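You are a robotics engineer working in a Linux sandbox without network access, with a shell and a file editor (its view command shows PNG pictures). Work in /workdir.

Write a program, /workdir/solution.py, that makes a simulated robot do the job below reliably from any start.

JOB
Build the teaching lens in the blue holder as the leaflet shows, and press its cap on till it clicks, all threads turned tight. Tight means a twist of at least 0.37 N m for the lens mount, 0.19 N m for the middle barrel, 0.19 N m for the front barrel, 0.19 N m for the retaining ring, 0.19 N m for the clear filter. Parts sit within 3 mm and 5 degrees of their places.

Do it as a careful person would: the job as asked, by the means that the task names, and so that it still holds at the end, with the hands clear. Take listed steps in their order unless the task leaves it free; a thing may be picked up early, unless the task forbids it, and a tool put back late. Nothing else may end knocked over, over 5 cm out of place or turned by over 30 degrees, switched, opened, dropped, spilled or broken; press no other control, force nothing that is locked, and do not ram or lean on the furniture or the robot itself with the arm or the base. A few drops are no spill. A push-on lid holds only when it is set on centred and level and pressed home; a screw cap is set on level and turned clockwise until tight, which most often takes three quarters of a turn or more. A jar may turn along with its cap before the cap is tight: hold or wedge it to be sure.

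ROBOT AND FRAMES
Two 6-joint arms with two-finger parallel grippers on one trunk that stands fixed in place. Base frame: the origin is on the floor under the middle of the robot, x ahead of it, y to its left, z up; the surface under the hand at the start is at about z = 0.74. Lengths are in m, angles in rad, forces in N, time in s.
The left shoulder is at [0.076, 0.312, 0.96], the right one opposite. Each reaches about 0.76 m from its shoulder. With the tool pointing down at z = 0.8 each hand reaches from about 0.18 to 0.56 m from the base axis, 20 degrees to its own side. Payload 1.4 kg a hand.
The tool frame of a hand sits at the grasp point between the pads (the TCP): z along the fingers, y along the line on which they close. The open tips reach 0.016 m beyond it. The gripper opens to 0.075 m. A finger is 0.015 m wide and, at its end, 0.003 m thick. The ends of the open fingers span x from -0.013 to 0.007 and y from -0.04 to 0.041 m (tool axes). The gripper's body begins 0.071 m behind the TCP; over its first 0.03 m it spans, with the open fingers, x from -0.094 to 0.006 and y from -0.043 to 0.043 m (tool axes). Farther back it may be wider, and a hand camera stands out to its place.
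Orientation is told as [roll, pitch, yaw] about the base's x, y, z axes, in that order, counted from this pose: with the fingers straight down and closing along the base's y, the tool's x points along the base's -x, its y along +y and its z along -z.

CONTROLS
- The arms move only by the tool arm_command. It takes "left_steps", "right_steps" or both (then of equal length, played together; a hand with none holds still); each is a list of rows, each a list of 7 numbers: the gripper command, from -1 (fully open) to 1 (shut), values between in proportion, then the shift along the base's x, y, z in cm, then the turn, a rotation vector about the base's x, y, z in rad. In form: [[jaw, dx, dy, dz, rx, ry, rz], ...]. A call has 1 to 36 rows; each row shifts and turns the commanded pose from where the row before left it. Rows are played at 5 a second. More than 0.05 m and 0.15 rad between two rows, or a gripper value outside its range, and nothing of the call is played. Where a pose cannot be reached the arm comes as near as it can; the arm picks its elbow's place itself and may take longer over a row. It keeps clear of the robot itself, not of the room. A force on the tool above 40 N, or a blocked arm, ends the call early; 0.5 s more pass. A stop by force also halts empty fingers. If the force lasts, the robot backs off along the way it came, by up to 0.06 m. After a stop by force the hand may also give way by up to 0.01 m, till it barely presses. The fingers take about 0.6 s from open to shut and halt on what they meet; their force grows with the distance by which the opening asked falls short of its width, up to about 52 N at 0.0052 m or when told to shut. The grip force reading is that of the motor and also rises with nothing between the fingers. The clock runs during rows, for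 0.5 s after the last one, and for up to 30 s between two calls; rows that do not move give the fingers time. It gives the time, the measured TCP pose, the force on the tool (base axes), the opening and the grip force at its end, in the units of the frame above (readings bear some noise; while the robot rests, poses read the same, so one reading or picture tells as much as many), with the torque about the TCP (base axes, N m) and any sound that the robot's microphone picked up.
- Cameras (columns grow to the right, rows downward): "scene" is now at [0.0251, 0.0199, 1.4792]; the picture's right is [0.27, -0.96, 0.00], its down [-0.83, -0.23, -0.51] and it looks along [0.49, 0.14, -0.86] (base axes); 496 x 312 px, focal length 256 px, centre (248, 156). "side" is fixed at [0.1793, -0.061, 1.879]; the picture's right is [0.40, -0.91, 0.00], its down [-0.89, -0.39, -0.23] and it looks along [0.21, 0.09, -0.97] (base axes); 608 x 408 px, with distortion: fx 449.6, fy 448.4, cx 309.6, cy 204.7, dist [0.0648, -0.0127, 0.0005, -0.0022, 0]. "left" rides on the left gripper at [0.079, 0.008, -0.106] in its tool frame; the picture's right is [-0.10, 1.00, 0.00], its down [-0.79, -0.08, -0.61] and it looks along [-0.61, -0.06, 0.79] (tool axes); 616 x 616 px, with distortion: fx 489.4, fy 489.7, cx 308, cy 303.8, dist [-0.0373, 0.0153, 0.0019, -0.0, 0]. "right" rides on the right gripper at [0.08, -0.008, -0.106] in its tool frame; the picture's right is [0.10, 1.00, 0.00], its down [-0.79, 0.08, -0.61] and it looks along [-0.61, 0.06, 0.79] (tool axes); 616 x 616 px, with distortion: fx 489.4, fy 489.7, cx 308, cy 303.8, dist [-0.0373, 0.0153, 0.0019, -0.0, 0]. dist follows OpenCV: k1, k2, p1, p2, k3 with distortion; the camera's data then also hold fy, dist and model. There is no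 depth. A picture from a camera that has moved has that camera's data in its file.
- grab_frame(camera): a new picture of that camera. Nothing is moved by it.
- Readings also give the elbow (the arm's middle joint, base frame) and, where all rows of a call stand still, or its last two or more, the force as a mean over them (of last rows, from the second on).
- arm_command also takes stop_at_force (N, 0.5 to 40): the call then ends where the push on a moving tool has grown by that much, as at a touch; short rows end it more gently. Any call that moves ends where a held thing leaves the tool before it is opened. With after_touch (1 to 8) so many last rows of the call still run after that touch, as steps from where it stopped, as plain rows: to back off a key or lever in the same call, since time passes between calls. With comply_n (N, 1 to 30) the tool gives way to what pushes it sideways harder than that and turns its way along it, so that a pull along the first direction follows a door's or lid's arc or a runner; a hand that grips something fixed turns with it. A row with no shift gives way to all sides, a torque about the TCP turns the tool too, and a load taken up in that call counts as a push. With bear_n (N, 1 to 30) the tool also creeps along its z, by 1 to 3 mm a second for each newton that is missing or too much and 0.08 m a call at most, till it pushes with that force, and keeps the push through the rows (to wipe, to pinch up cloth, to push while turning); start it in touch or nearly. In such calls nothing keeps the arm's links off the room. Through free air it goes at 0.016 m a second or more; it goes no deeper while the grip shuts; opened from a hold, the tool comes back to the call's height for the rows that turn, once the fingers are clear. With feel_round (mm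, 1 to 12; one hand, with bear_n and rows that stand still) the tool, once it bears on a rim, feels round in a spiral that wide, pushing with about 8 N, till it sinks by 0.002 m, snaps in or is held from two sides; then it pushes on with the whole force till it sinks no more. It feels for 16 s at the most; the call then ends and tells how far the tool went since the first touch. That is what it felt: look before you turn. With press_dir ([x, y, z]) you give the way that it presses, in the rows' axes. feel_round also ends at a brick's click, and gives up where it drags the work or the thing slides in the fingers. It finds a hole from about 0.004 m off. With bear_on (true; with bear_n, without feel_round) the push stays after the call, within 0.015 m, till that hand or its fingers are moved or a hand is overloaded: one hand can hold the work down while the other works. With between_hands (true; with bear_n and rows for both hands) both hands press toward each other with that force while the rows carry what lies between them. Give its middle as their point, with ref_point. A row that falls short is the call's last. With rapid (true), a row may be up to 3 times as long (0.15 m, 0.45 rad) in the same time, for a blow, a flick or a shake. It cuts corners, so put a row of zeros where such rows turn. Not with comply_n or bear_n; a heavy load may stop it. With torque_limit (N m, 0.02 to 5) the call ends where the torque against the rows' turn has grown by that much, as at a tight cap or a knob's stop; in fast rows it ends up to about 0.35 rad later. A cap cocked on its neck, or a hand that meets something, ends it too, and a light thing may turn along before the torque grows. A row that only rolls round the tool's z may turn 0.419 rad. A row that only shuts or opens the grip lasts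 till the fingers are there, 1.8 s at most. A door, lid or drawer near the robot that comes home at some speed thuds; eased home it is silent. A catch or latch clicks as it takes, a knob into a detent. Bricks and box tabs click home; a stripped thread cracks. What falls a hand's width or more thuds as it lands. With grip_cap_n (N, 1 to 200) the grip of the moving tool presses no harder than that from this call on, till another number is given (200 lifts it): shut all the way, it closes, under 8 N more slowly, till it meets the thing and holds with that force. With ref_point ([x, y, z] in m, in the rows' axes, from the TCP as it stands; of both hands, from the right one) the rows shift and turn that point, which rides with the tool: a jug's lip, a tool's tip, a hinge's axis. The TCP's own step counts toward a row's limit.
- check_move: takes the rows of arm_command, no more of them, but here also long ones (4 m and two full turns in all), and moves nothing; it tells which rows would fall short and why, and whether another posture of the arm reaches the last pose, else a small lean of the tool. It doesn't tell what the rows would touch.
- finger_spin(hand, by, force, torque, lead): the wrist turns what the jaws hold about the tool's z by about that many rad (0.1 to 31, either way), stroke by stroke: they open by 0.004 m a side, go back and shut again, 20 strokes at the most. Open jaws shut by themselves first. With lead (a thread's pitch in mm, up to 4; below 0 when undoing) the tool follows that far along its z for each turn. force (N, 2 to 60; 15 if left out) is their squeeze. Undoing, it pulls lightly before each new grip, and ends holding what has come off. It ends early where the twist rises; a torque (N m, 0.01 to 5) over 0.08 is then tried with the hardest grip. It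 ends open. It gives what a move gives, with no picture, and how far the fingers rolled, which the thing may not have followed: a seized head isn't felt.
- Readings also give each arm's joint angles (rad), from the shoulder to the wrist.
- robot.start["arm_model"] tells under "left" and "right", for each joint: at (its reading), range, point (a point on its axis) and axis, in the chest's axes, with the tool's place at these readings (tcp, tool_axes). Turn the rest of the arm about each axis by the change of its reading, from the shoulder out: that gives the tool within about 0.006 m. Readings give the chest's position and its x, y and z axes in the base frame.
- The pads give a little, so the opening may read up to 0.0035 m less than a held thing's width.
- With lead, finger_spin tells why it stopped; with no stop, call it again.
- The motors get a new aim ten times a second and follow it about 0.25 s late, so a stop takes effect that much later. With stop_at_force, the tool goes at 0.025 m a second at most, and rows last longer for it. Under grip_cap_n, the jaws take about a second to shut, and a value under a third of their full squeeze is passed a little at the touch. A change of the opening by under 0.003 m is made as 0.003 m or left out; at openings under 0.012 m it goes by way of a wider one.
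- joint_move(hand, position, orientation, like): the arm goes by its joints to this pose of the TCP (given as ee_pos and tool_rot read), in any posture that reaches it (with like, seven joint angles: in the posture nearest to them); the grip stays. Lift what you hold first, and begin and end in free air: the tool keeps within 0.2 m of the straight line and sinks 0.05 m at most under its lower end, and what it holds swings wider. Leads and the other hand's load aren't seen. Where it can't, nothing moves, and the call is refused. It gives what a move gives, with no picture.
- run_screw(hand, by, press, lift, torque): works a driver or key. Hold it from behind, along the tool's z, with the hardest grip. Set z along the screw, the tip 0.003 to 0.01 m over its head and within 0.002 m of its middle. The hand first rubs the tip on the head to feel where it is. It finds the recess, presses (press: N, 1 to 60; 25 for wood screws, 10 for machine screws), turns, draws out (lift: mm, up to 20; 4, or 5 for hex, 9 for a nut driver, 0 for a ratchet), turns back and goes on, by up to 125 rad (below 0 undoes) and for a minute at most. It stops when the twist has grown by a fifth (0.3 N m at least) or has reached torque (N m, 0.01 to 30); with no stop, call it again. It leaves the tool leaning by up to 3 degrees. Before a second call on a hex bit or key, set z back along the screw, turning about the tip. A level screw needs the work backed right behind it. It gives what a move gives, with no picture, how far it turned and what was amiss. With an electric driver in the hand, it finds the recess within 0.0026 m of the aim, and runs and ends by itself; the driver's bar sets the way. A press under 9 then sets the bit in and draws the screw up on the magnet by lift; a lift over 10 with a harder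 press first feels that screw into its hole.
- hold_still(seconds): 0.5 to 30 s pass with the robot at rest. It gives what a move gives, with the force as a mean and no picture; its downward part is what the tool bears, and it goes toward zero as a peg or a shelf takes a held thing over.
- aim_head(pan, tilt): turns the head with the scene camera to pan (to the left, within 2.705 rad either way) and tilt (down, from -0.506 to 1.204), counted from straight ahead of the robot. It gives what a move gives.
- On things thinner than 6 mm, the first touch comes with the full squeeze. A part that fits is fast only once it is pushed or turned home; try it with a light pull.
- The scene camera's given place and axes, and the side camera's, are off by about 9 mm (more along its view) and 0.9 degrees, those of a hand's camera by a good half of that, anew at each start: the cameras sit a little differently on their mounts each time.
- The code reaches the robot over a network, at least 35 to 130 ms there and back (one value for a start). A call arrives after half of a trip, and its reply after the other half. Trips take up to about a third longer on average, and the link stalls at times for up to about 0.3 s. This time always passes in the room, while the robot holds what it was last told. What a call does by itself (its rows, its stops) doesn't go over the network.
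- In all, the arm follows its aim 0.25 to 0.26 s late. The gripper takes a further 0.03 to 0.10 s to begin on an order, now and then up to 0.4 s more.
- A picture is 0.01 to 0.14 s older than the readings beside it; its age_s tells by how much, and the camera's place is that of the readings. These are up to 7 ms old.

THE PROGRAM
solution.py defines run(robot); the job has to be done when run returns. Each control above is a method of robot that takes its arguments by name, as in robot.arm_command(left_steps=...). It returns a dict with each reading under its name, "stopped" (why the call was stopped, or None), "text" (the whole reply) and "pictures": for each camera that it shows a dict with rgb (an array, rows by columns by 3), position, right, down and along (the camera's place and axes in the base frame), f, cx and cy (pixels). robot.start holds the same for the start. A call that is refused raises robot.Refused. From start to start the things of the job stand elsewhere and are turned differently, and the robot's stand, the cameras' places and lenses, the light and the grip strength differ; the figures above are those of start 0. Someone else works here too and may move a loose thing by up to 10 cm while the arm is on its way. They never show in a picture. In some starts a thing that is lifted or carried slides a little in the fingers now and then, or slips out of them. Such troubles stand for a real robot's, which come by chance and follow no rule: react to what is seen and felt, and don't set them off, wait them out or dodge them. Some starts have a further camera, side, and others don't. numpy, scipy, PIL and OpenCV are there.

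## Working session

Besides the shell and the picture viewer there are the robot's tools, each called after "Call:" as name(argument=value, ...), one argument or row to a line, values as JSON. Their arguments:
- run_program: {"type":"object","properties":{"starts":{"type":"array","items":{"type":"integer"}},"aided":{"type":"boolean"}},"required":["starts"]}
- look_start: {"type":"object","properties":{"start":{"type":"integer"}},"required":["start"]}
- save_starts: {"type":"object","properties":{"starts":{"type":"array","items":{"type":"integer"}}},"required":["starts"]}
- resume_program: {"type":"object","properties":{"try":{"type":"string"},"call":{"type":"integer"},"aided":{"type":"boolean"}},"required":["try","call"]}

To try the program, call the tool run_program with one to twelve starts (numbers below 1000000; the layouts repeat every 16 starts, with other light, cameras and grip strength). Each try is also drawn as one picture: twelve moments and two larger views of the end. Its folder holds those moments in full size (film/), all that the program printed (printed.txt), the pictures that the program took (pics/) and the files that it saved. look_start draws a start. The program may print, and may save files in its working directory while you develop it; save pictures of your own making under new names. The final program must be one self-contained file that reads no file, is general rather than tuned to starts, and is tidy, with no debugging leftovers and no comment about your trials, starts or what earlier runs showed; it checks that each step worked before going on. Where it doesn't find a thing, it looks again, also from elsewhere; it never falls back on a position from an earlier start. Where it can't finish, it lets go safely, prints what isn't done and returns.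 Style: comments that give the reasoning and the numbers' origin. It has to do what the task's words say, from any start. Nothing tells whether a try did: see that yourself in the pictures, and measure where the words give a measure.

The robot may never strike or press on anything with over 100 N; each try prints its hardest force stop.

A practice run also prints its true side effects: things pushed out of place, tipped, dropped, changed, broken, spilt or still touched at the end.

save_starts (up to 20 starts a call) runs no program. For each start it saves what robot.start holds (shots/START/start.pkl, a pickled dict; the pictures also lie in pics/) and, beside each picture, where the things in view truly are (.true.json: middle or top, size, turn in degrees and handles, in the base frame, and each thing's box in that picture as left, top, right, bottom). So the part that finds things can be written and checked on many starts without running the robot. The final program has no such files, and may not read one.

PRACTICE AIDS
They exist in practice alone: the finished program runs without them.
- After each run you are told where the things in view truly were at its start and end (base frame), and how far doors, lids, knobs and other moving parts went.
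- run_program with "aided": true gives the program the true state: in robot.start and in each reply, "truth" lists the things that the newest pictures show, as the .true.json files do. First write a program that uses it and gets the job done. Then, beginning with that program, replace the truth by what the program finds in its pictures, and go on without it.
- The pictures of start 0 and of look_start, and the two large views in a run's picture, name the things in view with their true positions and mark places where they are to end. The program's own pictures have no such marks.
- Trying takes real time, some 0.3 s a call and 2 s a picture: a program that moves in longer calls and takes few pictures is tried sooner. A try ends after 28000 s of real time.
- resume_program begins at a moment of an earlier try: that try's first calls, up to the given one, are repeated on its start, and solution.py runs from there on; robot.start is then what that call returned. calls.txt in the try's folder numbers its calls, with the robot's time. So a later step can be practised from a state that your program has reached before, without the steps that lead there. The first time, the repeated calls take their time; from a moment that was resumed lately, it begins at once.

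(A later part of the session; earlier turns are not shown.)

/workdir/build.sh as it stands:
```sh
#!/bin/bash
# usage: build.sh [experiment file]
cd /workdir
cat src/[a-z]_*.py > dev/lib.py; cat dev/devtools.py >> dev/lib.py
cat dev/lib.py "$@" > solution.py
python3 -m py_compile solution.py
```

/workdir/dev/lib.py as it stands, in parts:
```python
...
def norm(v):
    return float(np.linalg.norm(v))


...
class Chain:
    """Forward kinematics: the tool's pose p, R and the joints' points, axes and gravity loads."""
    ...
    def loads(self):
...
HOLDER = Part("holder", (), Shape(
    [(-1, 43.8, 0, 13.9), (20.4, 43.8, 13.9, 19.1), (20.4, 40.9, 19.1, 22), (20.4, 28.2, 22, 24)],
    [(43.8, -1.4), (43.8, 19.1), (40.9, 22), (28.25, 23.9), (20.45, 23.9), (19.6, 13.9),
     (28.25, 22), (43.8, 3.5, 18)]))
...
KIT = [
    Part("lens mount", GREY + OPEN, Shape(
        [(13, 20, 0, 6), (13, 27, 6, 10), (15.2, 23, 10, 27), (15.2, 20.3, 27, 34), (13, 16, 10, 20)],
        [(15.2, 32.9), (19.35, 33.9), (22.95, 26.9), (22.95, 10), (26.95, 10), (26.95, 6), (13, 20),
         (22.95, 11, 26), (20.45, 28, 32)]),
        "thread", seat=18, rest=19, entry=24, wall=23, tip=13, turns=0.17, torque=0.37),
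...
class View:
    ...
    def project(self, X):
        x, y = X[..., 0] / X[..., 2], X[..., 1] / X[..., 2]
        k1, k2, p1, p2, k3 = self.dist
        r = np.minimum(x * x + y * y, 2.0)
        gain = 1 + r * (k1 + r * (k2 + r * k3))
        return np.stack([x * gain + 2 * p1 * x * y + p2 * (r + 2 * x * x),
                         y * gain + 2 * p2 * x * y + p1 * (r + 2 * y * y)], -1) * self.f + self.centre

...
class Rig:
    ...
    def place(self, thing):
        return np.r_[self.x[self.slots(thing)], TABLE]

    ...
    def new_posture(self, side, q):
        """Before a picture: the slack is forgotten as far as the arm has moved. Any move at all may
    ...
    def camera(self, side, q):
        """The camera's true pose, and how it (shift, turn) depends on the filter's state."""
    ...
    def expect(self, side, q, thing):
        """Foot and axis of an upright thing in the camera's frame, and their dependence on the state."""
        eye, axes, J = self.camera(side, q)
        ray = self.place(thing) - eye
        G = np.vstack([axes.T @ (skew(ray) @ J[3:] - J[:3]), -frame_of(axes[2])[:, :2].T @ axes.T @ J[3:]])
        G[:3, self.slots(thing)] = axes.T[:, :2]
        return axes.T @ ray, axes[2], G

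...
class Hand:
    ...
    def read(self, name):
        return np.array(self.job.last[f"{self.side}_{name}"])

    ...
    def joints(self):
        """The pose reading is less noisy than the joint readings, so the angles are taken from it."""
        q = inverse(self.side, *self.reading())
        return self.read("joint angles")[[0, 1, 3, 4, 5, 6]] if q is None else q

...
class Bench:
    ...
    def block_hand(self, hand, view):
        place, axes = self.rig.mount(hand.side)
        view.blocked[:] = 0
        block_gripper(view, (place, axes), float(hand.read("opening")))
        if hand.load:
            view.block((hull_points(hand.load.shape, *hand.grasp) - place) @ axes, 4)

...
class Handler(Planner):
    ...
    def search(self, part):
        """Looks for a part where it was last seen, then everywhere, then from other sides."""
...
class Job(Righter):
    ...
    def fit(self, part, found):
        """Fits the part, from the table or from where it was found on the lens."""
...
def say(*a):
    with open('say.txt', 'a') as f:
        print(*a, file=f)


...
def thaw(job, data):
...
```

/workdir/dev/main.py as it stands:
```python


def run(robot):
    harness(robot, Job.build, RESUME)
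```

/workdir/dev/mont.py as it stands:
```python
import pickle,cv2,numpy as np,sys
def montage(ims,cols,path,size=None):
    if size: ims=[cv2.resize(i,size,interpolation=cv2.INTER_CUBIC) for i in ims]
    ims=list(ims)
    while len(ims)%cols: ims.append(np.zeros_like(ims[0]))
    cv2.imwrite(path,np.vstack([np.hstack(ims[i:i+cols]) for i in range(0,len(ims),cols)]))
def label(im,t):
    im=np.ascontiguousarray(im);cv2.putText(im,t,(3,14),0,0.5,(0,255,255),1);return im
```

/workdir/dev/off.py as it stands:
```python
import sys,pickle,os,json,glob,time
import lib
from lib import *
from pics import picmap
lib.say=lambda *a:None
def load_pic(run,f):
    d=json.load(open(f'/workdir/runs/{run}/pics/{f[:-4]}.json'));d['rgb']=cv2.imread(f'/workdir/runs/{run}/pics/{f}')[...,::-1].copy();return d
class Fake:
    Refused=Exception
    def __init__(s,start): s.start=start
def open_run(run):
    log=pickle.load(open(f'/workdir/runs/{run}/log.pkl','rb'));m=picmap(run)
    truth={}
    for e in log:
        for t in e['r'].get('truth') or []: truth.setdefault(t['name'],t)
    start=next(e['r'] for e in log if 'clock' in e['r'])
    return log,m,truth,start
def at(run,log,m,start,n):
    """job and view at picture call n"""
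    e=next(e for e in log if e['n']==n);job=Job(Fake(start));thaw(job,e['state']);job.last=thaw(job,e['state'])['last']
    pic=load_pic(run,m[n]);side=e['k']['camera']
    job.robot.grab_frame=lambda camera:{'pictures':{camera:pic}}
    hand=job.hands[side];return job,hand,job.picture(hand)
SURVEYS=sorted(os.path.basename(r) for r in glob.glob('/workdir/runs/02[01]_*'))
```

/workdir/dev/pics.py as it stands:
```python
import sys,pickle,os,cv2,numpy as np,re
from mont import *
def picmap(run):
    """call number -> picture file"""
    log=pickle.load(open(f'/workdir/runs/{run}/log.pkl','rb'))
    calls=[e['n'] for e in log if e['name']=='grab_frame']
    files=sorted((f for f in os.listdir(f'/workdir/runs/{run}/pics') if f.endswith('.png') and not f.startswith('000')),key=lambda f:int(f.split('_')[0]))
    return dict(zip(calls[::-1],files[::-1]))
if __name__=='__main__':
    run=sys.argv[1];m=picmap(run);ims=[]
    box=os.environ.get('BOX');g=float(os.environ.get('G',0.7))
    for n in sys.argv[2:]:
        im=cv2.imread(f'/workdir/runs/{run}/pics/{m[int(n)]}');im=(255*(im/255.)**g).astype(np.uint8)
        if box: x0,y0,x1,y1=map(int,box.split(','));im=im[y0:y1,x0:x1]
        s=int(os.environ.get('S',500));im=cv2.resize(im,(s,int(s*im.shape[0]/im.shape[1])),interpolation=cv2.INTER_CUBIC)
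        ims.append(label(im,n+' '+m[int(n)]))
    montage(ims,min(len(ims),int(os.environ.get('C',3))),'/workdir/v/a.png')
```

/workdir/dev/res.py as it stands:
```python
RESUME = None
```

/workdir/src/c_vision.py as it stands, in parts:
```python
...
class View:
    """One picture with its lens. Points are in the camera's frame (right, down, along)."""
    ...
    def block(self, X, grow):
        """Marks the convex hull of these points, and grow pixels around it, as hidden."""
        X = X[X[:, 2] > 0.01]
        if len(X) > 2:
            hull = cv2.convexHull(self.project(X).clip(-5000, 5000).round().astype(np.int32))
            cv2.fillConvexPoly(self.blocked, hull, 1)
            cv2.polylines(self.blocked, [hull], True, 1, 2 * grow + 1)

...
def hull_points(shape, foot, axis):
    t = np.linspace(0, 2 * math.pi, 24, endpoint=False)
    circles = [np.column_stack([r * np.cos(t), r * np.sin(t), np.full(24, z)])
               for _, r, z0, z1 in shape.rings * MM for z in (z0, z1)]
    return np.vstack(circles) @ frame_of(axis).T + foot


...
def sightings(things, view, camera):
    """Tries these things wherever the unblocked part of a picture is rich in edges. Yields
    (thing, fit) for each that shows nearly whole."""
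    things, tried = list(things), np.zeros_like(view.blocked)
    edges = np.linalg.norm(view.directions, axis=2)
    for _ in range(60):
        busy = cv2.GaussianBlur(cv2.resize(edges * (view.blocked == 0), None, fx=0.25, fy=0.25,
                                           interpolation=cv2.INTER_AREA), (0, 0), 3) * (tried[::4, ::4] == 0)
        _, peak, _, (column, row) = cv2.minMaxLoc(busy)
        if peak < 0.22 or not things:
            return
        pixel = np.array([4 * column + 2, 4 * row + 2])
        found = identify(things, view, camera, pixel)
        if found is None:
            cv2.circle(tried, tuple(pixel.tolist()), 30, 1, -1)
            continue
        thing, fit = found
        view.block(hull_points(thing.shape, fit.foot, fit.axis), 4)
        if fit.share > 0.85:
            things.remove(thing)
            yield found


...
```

View /workdir/v/a.png

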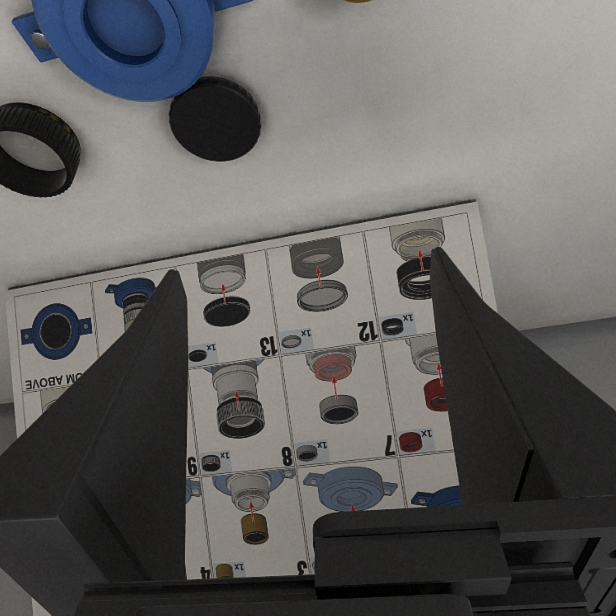

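```bash
cd /workdir/dev; cat t45.py
```

```text
from off import *
def work(run):
    log,m,truth,start=open_run(run);out=[];ghosts=[]
    pics=[(i,e) for i,e in enumerate(log) if e['name']=='grab_frame' and e['k']['camera']!='scene']
    job=Job(Fake(start));rig=job.rig;rig.__dict__.update(pickle.load(open('rig_%s.pkl'%run,'rb')))
    for i,e in pics:
        mine=[x for _,x in pics if x['k']['camera']==e['k']['camera']]
        if [x['n'] for x in mine].index(e['n'])<len(mine)-(12 if e['k']['camera']=='left' else 9): continue
        hand=job.hands[e['k']['camera']];pic=load_pic(run,m[e['n']]);job.last=log[i-1]['r'];job.robot.grab_frame=lambda camera:{'pictures':{camera:pic}}
        view=View(pic);view.q=hand.joints();rig.new_posture(hand.side,view.q);job.block_hand(hand,view);view.block(hull_points(job.stack,*rig.expect(hand.side,view.q,HOLDER)[:2]),4)
        eye,axes,_=rig.camera(hand.side,view.q);vis={}
        for p in KIT:
            foot,axis,_=rig.expect(hand.side,view.q,p)
            if foot[2]>0.05 and norm(foot)<0.44 and edge_points(p.shape,view,foot,axis)[4]>0.9:
                f=find(p.shape,view,foot,axis,8,0.02);vis[p]=(norm(foot),f and f.score,f and tone(p.shape,view,f.foot,f.axis),f and has_colour(p,view,f.foot,f.axis),view.project(foot))
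        got={}
        for p,f in list(sightings(KIT,view,(eye,axes))):
            foot=eye+axes@f.foot;d=norm((foot-rig.place(p))[:2])
            if d<0.02: got[p]=(f.score,foot[2]-TABLE,d)
            else:
                near=min(KIT,key=lambda o:norm((foot-rig.place(o))[:2]))
                ghosts.append((run,e['n'],p.name,f.score,foot,near.name if norm((foot-rig.place(near))[:2])<0.03 else 'ghost',norm(between(axes[2],f.axis))))
        out+=[(run,e['n'],p.name,*v,got.get(p)) for p,v in vis.items()]
    return out,ghosts
if __name__=='__main__':
    from multiprocessing import Pool
    cv2.setNumThreads(1);R=Pool(2).map(work,SURVEYS[::int(sys.argv[1])]);pickle.dump(R,open('t45.pkl','wb'))
    A=[x for r in R for x in r[0]];G=[x for r in R for x in r[1]]
    for p in KIT:
        a=[x for x in A if x[2]==p.name];print('%-16s'%p.name,'vis',len(a),'found',sum(x[-1] is not None for x in a),'score',np.percentile([x[4] or 0 for x in a],[0,10,50]).round(2),'colour ok',sum(bool(x[6]) for x in a),'dz',np.percentile([x[-1][1]*1e3 for x in a if x[-1]],[0,10,50,90,100]).round(0))
    print('ghosts',sum(g[5]=='ghost' for g in G),np.sort([g[3] for g in G if g[5]=='ghost']).round(2))
    for g in G:
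        if g[5]!='ghost': print(g[0],g[1],g[2],'%.2f'%g[3],'is',g[5])
```

```bash
cd /workdir; export OMP_NUM_THREADS=1 OPENBLAS_NUM_THREADS=1; sed -i 's/        if fit.share > 0.85:/        if fit.share > 0.5:/' src/c_vision.py; ./build.sh dev/res.py dev/main.py; cd dev; cat > t59.py <<'E'
from off import *
def work(run):
    log,m,truth,start=open_run(run);out=[]
    pics=[(i,e) for i,e in enumerate(log) if e['name']=='grab_frame' and e['k']['camera']!='scene']
    job=Job(Fake(start));rig=job.rig;rig.__dict__.update(pickle.load(open('rig_%s.pkl'%run,'rb')))
    for i,e in pics:
        hand=job.hands[e['k']['camera']];pic=load_pic(run,m[e['n']]);job.last=log[i-1]['r']
        view=View(pic);view.q=hand.joints();rig.new_posture(hand.side,view.q);job.block_hand(hand,view);view.block(hull_points(job.stack,*rig.expect(hand.side,view.q,HOLDER)[:2]),4)
        eye,axes,_=rig.camera(hand.side,view.q)
        for p,f in list(sightings(KIT,view,(eye,axes))):
            foot=eye+axes@f.foot;d=norm((foot-rig.place(p))[:2]);near=min(KIT,key=lambda o:norm((foot-rig.place(o))[:2]))
            out.append((run,e['n'],p.name,f.score,f.share,f.evidence,'ok' if d<0.02 else near.name if norm((foot-rig.place(near))[:2])<0.03 else 'ghost'))
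    return out
if __name__=='__main__':
    from multiprocessing import Pool
    cv2.setNumThreads(1);R=[x for r in Pool(2).map(work,SURVEYS[::2]) for x in r];pickle.dump(R,open('t59.pkl','wb'))
    for lo,hi in ((0.5,0.6),(0.6,0.7),(0.7,0.85),(0.85,1.01)):
        print('share',lo,[(a,[sum(lo<=x[4]<hi and a<=x[3]<a+0.1 and k(x[6]) for x in R) for k in (lambda s:s=='ok',lambda s:s=='ghost',lambda s:s not in('ok','ghost'))]) for a in (0.4,0.5,0.6,0.7,0.8,0.9)])
    for x in R:
        if x[6]!='ok' and x[3]>0.6: print(x[:3],np.round(x[3:6],2),x[6])
E
timeout 570 python3 t59.py
```

```text
share 0.5 [(0.4, [np.int64(6), np.int64(15), np.int64(5)]), (0.5, [np.int64(4), np.int64(2), np.int64(1)]), (0.6, [np.int64(12), np.int64(0), np.int64(1)]), (0.7, [np.int64(11), np.int64(0), np.int64(0)]), (0.8, [np.int64(16), np.int64(0), np.int64(0)]), (0.9, [np.int64(4), np.int64(0), np.int64(0)])]
share 0.6 [(0.4, [np.int64(5), np.int64(15), np.int64(4)]), (0.5, [np.int64(3), np.int64(1), np.int64(0)]), (0.6, [np.int64(13), np.int64(1), np.int64(0)]), (0.7, [np.int64(15), np.int64(0), np.int64(0)]), (0.8, [np.int64(17), np.int64(0), np.int64(0)]), (0.9, [np.int64(3), np.int64(0), np.int64(0)])]
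share 0.7 [(0.4, [np.int64(3), np.int64(8), np.int64(0)]), (0.5, [np.int64(4), np.int64(2), np.int64(0)]), (0.6, [np.int64(20), np.int64(0), np.int64(1)]), (0.7, [np.int64(18), np.int64(0), np.int64(0)]), (0.8, [np.int64(18), np.int64(0), np.int64(0)]), (0.9, [np.int64(1), np.int64(0), np.int64(0)])]
share 0.85 [(0.4, [np.int64(12), np.int64(30), np.int64(10)]), (0.5, [np.int64(39), np.int64(1), np.int64(3)]), (0.6, [np.int64(84), np.int64(0), np.int64(2)]), (0.7, [np.int64(128), np.int64(0), np.int64(0)]), (0.8, [np.int64(108), np.int64(0), np.int64(0)]), (0.9, [np.int64(9), np.int64(0), np.int64(0)])]
('020_start102', 13, 'aperture ring') [ 0.61  0.59 37.47] retaining ring
('021_start104', 33, 'front cap') [ 0.61  0.92 27.49] retaining ring
('021_start106', 38, 'flat lens cell') [ 0.62  0.69 20.18] ghost
('021_start106', 54, 'aperture ring') [ 0.62  0.78 45.43] focus ring
('021_start108', 11, 'front cap') [ 0.6   1.   39.57] retaining ring
```

```bash
cd /workdir; python3 - <<'E'
s=open('src/c_vision.py').read()
s=s.replace("        if fit.share > 0.5:\n","        if fit.share > (0.5 if fit.score > 0.7 else 0.85):\n")
s=s.replace("(thing, fit) for each that shows nearly whole.","(thing, fit) for each that shows nearly whole, or half of which fits beyond doubt.")
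s=s.replace("""    for _ in range(60):
        busy""","""    while things:
        busy""").replace("if peak < 0.22 or not things:","if peak < 0.22:")
open('src/c_vision.py','w').write(s)
E
./build.sh dev/res.py dev/main.py; W=110 ./show.py 035_start11 5 130 -v | sed -e 's/F \[.*//' | grep -v "^#[0-9]* [lr] " | cut -c1-330
```

```text
035_start11 
#7 |seen holder (0.55 1.00,[3.2,5.7,10.0])
#10 |seen holder (0.57 1.00,[-0.5,-0.5,-0.6])
#13 |seen holder (0.61 1.00,[-0.2,0.7,-0.1])
#16 |seen holder (0.53 1.00,[0.8,0.1,-2.0])
#19 |seen holder (0.53 1.00,[-0.7,-0.1,-0.5])
#22 |NEW front barrel 0.67 [0.623 0.044 0.739]  |NEW large  0.83 [0.587 0.234 0.739]  |NEW small  0.76 [0.545 0.075 0.738]  |NEW flat  0.43 [0.761 0.191 0.74 ] 
#25 |seen holder (0.58 1.00,[-0.2,-0.9,0.2]) |NEW iris unit 0.80 [0.552 0.331 0.739]  |NEW aperture ring 0.82 [0.435 0.095 0.74 ]  |NEW clear filter 0.69 [0.412 0.186 0.748] 
#28 |seen holder (0.62 0.72,[0.3,0.8,0.5]) |NEW lens mount 0.66 [0.334 0.086 0.742] 
#31
#34
#37
#40
#43
#46 |NEW focus ring 0.80 [0.328 0.622 0.744] 
#49 |NEW middle barrel 0.68 [ 0.379 -0.07 0.74 ] 
#52 |seen holder (0.59 0.95,[0.0,-0.5,-0.1]) |NEW retaining ring 0.53 [ 0.559 -0.084 0.738] 
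#55
#59r |seen holder (0.61 1.00,[16.7,31.9,18.2])
#62r |seen holder (0.61 1.00,[-4.1,-0.1,1.0])
#65r |seen holder (0.54 1.00,[2.5,-0.1,-0.8])
#68r |seen holder (0.54 1.00,[-1.9,-0.3,0.5])
#71r |seen holder (0.57 1.00,[0.9,-1.3,-0.5]) |MISS flat  (0.05 0.61,[-2.4,-3.4,-0.8])
#74r |NEW front cap 0.54 [ 0.657 -0.16 0.741] 
#77r |NEW flat  0.52 [ 0.528 -0.209 0.737] was 0.43
#80r
#83r
#86r
#89r
search focus ring [0.3251 0.6211 0.74 ] 0.8003338459394271
#93
search front cap [ 0.6587 -0.1593 0.74 ] 0.5382130793525977
#99r |MISS front cap (0.21 1.00,[-3.6,3.3,2.6]) |MISS retaining ring (0.24 0.73,[-1.5,2.5,3.0]) |MISS front barrel (0.24 1.00,[-3.9,5.4,3.9]) |NEW front barrel 0.73 [0.636 0.049 0.743]  [front barrel] |NEW retaining ring 0.52 [ 0.571 -0.078 0.743] was 0.59 [retaining ring] |NEW front cap 0.57 [ 0.673 -0.157 0.743]  [front cap]
#104r |MISS front cap (0.23 1.00,[-3.9,-2.8,-4.7]) |NEW front cap 0.73 [ 0.664 -0.158 0.735]  [front cap]
#107r |MISS retaining ring (0.20 0.60,[2.2,-0.9,-3.8])
search front barrel [0.6367 0.0492 0.74 ] 0.7349206213749853
#111 |MISS front barrel (0.41 1.00,[-6.4,-6.4,-3.6]) |NEW front barrel 0.67 [0.622 0.043 0.74 ] was 0.73 [front barrel]
#114 |MISS retaining ring (0.23 0.85,[-6.5,-4.9,4.5])
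search retaining ring [ 0.5721 -0.0763 0.74 ] 0.0
#117 |MISS retaining ring (0.28 1.00,[-6.0,-7.8,4.6])
#121 |MISS retaining ring (0.20 1.00,[-4.7,-2.1,-2.4])
#124 |MISS retaining ring (0.22 1.00,[-5.0,-3.3,-1.1])
#127 |NEW retaining ring 0.59 [ 0.558 -0.083 0.74 ] 
#130 == 130 surveyed
PART front cap
set right front cap right [0.53 0.52 0. ] (array([ 0.4282,-0.2631,0.74 ]),np.float64(1.2999999999999998))
```

```bash
cd /workdir/dev; cat > t60.py <<'E'
from off import *
run=sys.argv[1];log=pickle.load(open(f'/workdir/runs/{run}/log.pkl','rb'));side=sys.argv[4]
for e in log:
    if int(sys.argv[2])<=e['n']<=int(sys.argv[3]) and 'clock' in e['r']:
        r=e['r'];print(e['n'],e['name'],r['clock'],r[side+'_ee_pos'],r[side+'_tool_rot'],r[side+'_joint angles'],r[side+'_force'])
E
python3 t60.py 035_start11 93 107 right; cat > t61.py <<'E'
from off import *
# pictures taken after four holds
import collections
c=collections.Counter();bad=[]
for run in sorted(glob.glob('/workdir/runs/03[2-5]_*')):
    log=pickle.load(open(run+'/log.pkl','rb'));k=0
    for i,e in enumerate(log):
        if e['name']=='hold_still': k+=1
        else:
            if e['name']=='grab_frame' and k:
                c[k]+=1;s=e['k']['camera']
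                if k>=4: 
                    d=norm(np.array(log[i-1]['r'][s+'_ee_pos'])-log[i-2]['r'][s+'_ee_pos'])
                    if d>0.0005: bad.append((os.path.basename(run),e['n'],s[0],round(d*1e3,1),log[i-1]['r'][s+'_joint angles'][3]))
            k=0
print(c,bad)
E
python3 t61.py
```

```text
94 arm_command 156.6 [0.248, -0.5364, 0.9649] [-0.018, -0.115, -0.62] [-0.869, 0.169, 0.0, 1.689, 1.168, 1.56, -0.248] [0.9, -1.2, 0.0]
95 arm_command 161.7 [0.631, -0.1977, 0.9044] [-0.07, -0.541, 0.75] [0.147, 1.063, 0.0, 0.565, 1.018, 1.333, -0.524] [-6.8, -0.5, -0.8]
96 hold_still 162.8 [0.6263, -0.1986, 0.8947] [-0.049, -0.515, 0.74] [0.147, 1.077, 0.0, 0.565, 1.033, 1.333, -0.524] [-4.8, -0.5, -0.2]
97 hold_still 164.0 [0.6279, -0.1984, 0.8971] [-0.054, -0.522, 0.742] [0.147, 1.079, 0.0, 0.559, 1.033, 1.333, -0.524] [-4.4, -0.6, -0.8]
98 hold_still 165.1 [0.628, -0.1984, 0.8971] [-0.054, -0.522, 0.742] [0.147, 1.079, 0.0, 0.559, 1.033, 1.333, -0.524] [-4.6, -0.9, -1.0]
100 arm_command 170.4 [0.6164, -0.1267, 0.8938] [0.131, -0.595, -0.344] [0.333, 0.942, 0.0, 0.859, 0.78, 1.819, 0.565] [2.7, 0.4, 0.2]
101 hold_still 171.5 [0.6144, -0.1272, 0.8909] [0.126, -0.588, -0.341] [0.333, 0.942, 0.0, 0.866, 0.78, 1.819, 0.565] [1.2, 0.1, 0.0]
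102 hold_still 172.7 [0.612, -0.1279, 0.8867] [0.117, -0.579, -0.335] [0.333, 0.942, 0.0, 0.878, 0.78, 1.819, 0.565] [0.5, -0.3, 1.3]
103 hold_still 173.8 [0.612, -0.1279, 0.8867] [0.117, -0.579, -0.335] [0.333, 0.942, 0.0, 0.878, 0.78, 1.819, 0.565] [0.9, 0.6, 0.4]
105 arm_command 180.1 [0.615, -0.1665, 0.892] [0.031, -0.517, 0.208] [0.229, 0.976, 0.0, 0.778, 0.871, 1.55, 0.017] [-2.3, -0.3, -0.6]
106 hold_still 181.2 [0.6151, -0.1665, 0.892] [0.031, -0.517, 0.208] [0.229, 0.976, 0.0, 0.778, 0.871, 1.55, 0.017] [-2.0, 0.0, -0.2]
Counter({1: 3422, 2: 262, 3: 14}) []
```

```bash
cd /workdir; for r in runs/03[23]_*; do echo -n "$(basename $r | cut -c5-):"; awk '/^#[0-9]+ picture/{n=$1;c=$3} /NEW/{ if ($0 ~ /\[.[a-z ]+.\]$/) {split($0,a,"NEW "); split(a[2],b," 0\\."); if (index($0,"['"'"'" b[1] "'"'"']")) printf " %s%s",n,substr(c,1,1)} }' $r/say.txt; echo -n " | "; done; cd dev; cat > t62.py <<'E'
from off import *
run=sys.argv[1];log,m,truth,start=open_run(run)
for n in map(int,sys.argv[2:]):
    e=next(e for e in log if e['n']==n);job=Job(Fake(start));job.last=thaw(job,e['state'])['last'];hand=job.hands[e['k']['camera']];rig=job.rig
    q=hand.joints();rig.new_posture(hand.side,q);eye,axes,J=rig.camera(hand.side,q);print(n,q.round(2),'loads',Chain(hand.side,q).loads().round(2),'sd',(np.sqrt(np.diag(J@rig.C@J.T))*1e3).round(1))
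    x=rig.x[rig.first[hand.side]:];print('   zeros',x[:6].round(3),'sag',x[18:22].round(4))
E
python3 t62.py 035_start11 59 62 65 68 71 74 77 99 104 107
```

```text
start112: | start113: #25l #34l #90l #108l | start114: | start116: #31l #34l #34l | start117: #37l #37l #101l | start119: #93l | start121: | start122: #38l | start123: #83r #83r #104l #116r #116r #120r #126r #131r #131r #134r #141l #141l #433r | start124: #673l #677l | start125: | start126: #28l #222l #237l | start121: | start125: | start128: #38l | start129: | start130: #88l | start131: #58l | start134: | start136: #535l #544l #595l | start137: #37l | start138: | start141: | start143: | 59 [ 0.76  0.81  0.91  0.99  1.57 -0.  ] loads [ 0.   10.11  4.96  0.65  0.   -0.  ] sd [22.2 18.9 23.1 65.4 67.  65.1]
   zeros [0. 0. 0. 0. 0. 0.] sag [0.0014 0.     0.007  0.006 ]
62 [ 0.65  1.01  0.73  0.9   1.21 -0.64] loads [ 0.   11.03  5.04  0.72  0.19  0.  ] sd [ 6.1  5.1  1.8  6.   8.3 14.7]
   zeros [-0.006  0.003  0.024  0.065  0.034 -0.019] sag [0.0014 0.0001 0.0075 0.006 ]
65 [0.9  1.02 0.7  0.92 1.86 0.68] loads [ 0.   11.06  5.04  0.73 -0.15 -0.  ] sd [ 5.2  4.2  1.6  6.5  4.9 13.3]
   zeros [0.015 0.034 0.007 0.06  0.036 0.   ] sag [0.0007 0.0001 0.0081 0.003 ]
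68 [0.88 1.03 0.75 0.82 1.82 0.57] loads [ 0.   11.17  5.12  0.78 -0.13 -0.  ] sd [ 5.1  4.1  0.9  2.3  3.  12.9]
   zeros [ 0.009  0.018  0.017  0.061  0.032 -0.012] sag [0.0017 0.0002 0.0089 0.0016]
71 [ 0.77  1.08  0.76  0.68  1.49 -0.07] loads [ 0.   11.48  5.23  0.88  0.04  0.  ] sd [ 5.2  4.4  0.8  2.6  2.8 12.8]
   zeros [ 0.009  0.018  0.009  0.069  0.034 -0.014] sag [0.0017 0.0002 0.0092 0.0021]
74 [0.21 0.69 1.04 1.   1.53 0.02] loads [0.   9.44 4.95 0.64 0.02 0.  ] sd [ 6.6  4.6  1.6  5.8  5.1 12.9]
   zeros [ 0.009  0.023  0.009  0.073  0.031 -0.014] sag [ 0.001  -0.0001  0.0078  0.0026]
77 [0.28 0.66 1.04 1.34 1.54 0.01] loads [0.   8.82 4.51 0.21 0.02 0.  ] sd [ 6.2  4.2  1.1  3.7  4.4 12. ]
   zeros [ 0.012  0.01   0.038  0.063  0.03  -0.013] sag [0.0015 0.0001 0.0079 0.0045]
99 [ 0.15  1.08  0.56  1.03  1.33 -0.52] loads [ 0.   11.19  4.95  0.7   0.13 -0.  ] sd [ 6.4  4.8  1.3  3.8  3.3 11.7]
   zeros [ 0.011  0.013  0.008  0.086  0.027 -0.014] sag [0.0017 0.0003 0.0123 0.0048]
104 [0.33 0.94 0.88 0.78 1.82 0.56] loads [ 0.   10.85  5.13  0.78 -0.13  0.  ] sd [ 4.8  4.1  0.8  3.5  3.2 11.1]
   zeros [ 0.011  0.007  0.013  0.082  0.03  -0.015] sag [0.0025 0.0001 0.0115 0.0052]
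107 [0.23 0.97 0.78 0.87 1.55 0.02] loads [ 0.   10.94  5.09  0.77  0.01  0.  ] sd [ 5.1  4.   0.8  3.1  2.8 10.9]
   zeros [ 0.011  0.002  0.013  0.085  0.03  -0.013] sag [ 0.0023 -0.      0.0116  0.0047]
```

```bash
cd /workdir/dev; export OMP_NUM_THREADS=1 OPENBLAS_NUM_THREADS=1; cat > fall.py <<'E'
from off import *
from mont import *
import re
SETS={'middle barrel':'034_start3','flat lens cell':'034_start5','large lens cell':'034_start8','small lens cell':'035_start1','aperture ring':'035_start2','iris unit':'035_start4','front barrel':'035_start7','clear filter':'035_start10'}
def photos(run):
    """{tag: (picture calls, truth)}"""
    out={};tag=None
    for l in open(f'/workdir/runs/{run}/say.txt'):
        if l.startswith('== PHOTOS'): tag=l.split()[2];calls=[]
        elif tag and re.match(r'#\d+ picture',l): calls.append(int(l.split()[0][1:]))
        elif tag and l.startswith('  RAW'): out[tag]=(calls,eval(l[6:]));tag=None
    return out
_c={}
def setup(run,n):
    if run not in _c: _c[run]=open_run(run)
    log,m,truth,start=_c[run]
    e=next(e for e in log if e['n']==n);job=Job(Fake(start));job.last=thaw(job,e['state'])['last'];hand=job.hands[e['k']['camera']]
    view=View(load_pic(run,m[n]));view.q=hand.joints();job.rig.new_posture(hand.side,view.q)
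    sure=[p for p in job.loose if job.loose[p].sure]
    off=np.median([job.rig.place(p)[:2]-truth[p.name]['centre'][:2] for p in sure],0)
    return job,hand,view,np.r_[off,0]
if __name__=='__main__':
    ims=[]
    for name in sys.argv[1].split(','):
        name=next(k for k in SETS if k.startswith(name));run=SETS[name]
        for tag,(calls,t) in photos(run).items():
            for n in calls[:4] if tag=='inverted' else calls[:2]:
                job,hand,view,off=setup(run,n);eye,axes,_=job.rig.camera(hand.side,view.q);X=axes.T@(np.array(t['centre'])+off-eye);px=view.project(X);h=int((0.012+t['size'][0]*0.55)*490/X[2])
                im=cv2.getRectSubPix(view.rgb[...,::-1].copy(),(2*h,2*h),tuple(map(float,px)));im=(255*(im/255.)**0.7).astype(np.uint8)
                ims.append(label(cv2.resize(im,(220,220),interpolation=cv2.INTER_CUBIC),'%s %d'%(name[:5],n)))
    montage(ims,6,'/workdir/v/a.png')
E
python3 fall.py middle,flat,large,small,aper,iris,"front b",clear
```

```text
(no output)
```

View /workdir/v/a.png

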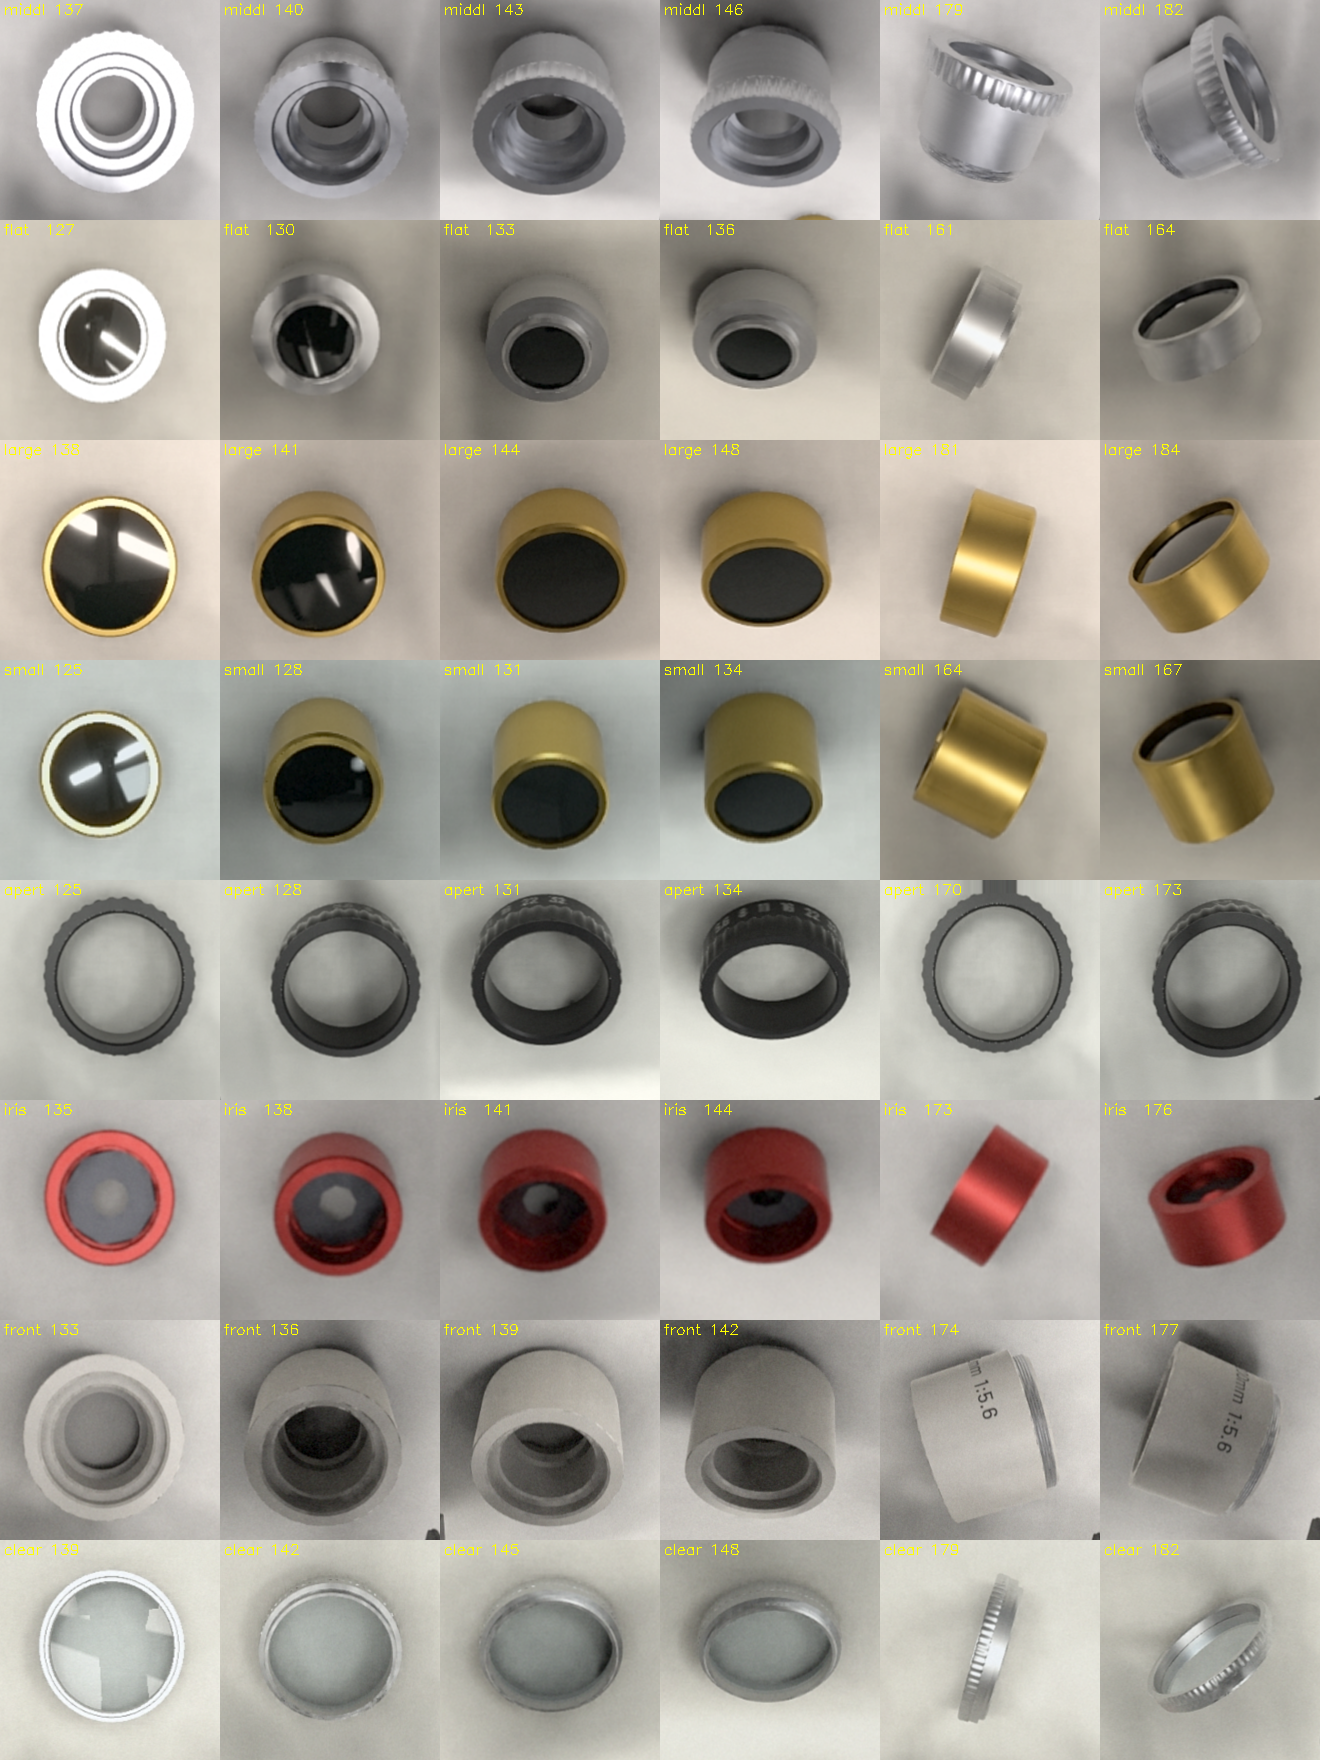

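```bash
cd /workdir/dev; export OMP_NUM_THREADS=1 OPENBLAS_NUM_THREADS=1; cat drops.py | head -40; python3 drops.py "03[0-3]" 2>&1 | cut -c1-220
```

```text
import pickle,glob,os,sys,re,numpy as np
for r in sorted(glob.glob('/workdir/runs/%s_*'%sys.argv[1])):
    log=pickle.load(open(r+'/log.pkl','rb'));n=0
    for l in open(r+'/say.txt'):
        if l[0]=='#': n=int(re.match(r'#(\d+)',l)[1]);last=l
        q=re.match(r"TROUBLE (.*left the tool|.*not in the fingers).*\[\('(.*?)', array\(\[(.*?)\]",l)
        if q:
            f=np.array([float(x) for x in q[3].split(',')])
            t=next((t for e in log if e['n']>n+2 for t in e['r'].get('truth') or [] if t['name']==q[2]),None)
            print(os.path.basename(r),n,q[2],'height %.0f'%((f[2]-0.74)*1e3),re.search(r'rows \d+|$',last)[0],t and ('went %.0f tilt %s'%(1e3*np.linalg.norm(np.array(t['centre'][:2])-f[:2]),t['tilt']),t['foot_top_z']))
032_start121 392 iris unit height 53 rows 4 ('went 23 tilt 0', [0.74, 0.758])
032_start121 576 front barrel height 55 rows 4 ('went 10 tilt 0', [0.74, 0.784])
032_start121 740 large lens cell height 89 rows 17 ('went 55 tilt 0', [0.74, 0.76])
032_start122 349 middle barrel height 56 rows 4 ('went 7 tilt 0', [0.74, 0.78])
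032_start122 843 retaining ring height 90 rows 14 ('went 25 tilt 0', [0.74, 0.762])
032_start125 226 aperture ring height 55 rows 4 ('went 15 tilt 0', [0.74, 0.757])
032_start125 295 middle barrel height 50 rows 4 ('went 15 tilt 0', [0.74, 0.78])
032_start125 599 front barrel height 57 rows 4 ('went 26 tilt 0', [0.74, 0.784])
033_start121 604 front barrel height 54 rows 4 ('went 27 tilt 0', [0.74, 0.784])
033_start125 220 aperture ring height 55 rows 4 ('went 16 tilt 0', [0.74, 0.758])
033_start125 682 large lens cell height 56 rows 4 ('went 23 tilt 0', [0.74, 0.76])
033_start125 785 retaining ring height 55 rows 4 ('went 18 tilt 0', [0.74, 0.762])
033_start130 102 lens mount height 54 rows 4 ('went 13 tilt 0', [0.74, 0.774])
033_start136 497 flat lens cell height 97 rows 16 ('went 116 tilt 180', [0.74, 0.755])
033_start141 848 clear filter height 52 rows 4 ('went 10 tilt 0', [0.74, 0.751])
033_start143 1142 front cap height 59 rows 24 ('went 39 tilt 0', [0.74, 0.752])
033_start143 1150 front cap height 54  ('went 112 tilt 0', [0.74, 0.752])
```

```bash
cd /workdir/dev; cat refine.py | cut -c1-220; export OMP_NUM_THREADS=1; cat > t63.py <<'E'
from fall import *
# upright close views of the same parts
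ims=[]
run='033_start129';log,m,truth,start=open_run(run)
txt=open(f'/workdir/runs/{run}/say.txt').read()
for part in KIT:
    i=txt.index('fetch '+part.name);n=int(re.search(r'#(\d+) picture',txt[i:])[1])
    e=next(e for e in log if e['n']==n);job=Job(Fake(start));job.last=thaw(job,e['state'])['last'];hand=job.hands[e['k']['camera']];view=View(load_pic(run,m[n]));view.q=hand.joints()
    foot,axis,_=job.rig.expect(hand.side,view.q,part);X=foot+axis*part.shape.height/2;px=view.project(X);h=int((0.012+part.shape.radius*1.1)*490/X[2])
    im=cv2.getRectSubPix(view.rgb[...,::-1].copy(),(2*h,2*h),tuple(map(float,px)));im=(255*(im/255.)**0.7).astype(np.uint8)
    ims.append(label(cv2.resize(im,(220,220),interpolation=cv2.INTER_CUBIC),'%s %d'%(part.name[:5],n)))
montage(ims,6,'/workdir/v/a.png')
E
python3 t63.py
```

```text
from kin import *;from vis0 import *;from mont import *
import copy
def refine(m,obs,fixed,ranges=(4,4,3,3,2,2,2,2),sig=(0.01,0.03)):
    """obs: list of [view,c,a]; fixed: set of (edge,0/1)"""
    m=copy.deepcopy(m);m['edges']=[list(e) for e in m['edges']];E=len(m['edges'])
    for R in ranges:
        H=np.zeros((2*E,2*E));b=np.zeros(2*E);sc=[]
        for o in obs:
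            f=fit(m,o[0],o[1],o[2],ranges=(R,R),sig=sig)
            if f is None: continue
            o[1],o[2]=f['c'],f['a'];sc.append(f['score'])
            K=np.zeros((len(f['r']),2*E));i=np.arange(len(K))
            K[i,2*f['I']]=(f['g']*f['U']).sum(1)*1e-3;K[i,2*f['I']+1]=(f['g']@f['a'])*1e-3*np.array([len(m['edges'][j])==2 for j in f['I']])
            w=f['w'];J=f['J'];A=np.linalg.inv(f['H']+np.diag([1/sig[0]**2]*3+[1/sig[1]**2]*2));B=(K.T*w)@J
            H+=(K.T*w)@K-B@A@B.T;b+=K.T@(w*f['r'])-B@A@(J.T@(w*f['r']))
        D=np.full(2*E,8.);
        for e,k in fixed: D[2*e+k]=1e9
        d=np.linalg.solve(H+np.diag(D),b)*1.3
        for i,e in enumerate(m['edges']):
            e[0]+=d[2*i]
            if len(e)==2: e[1]+=d[2*i+1]
    m['edges']=[tuple(round(float(x),2) for x in e) for e in m['edges']]
    return m,np.mean(sc)
```

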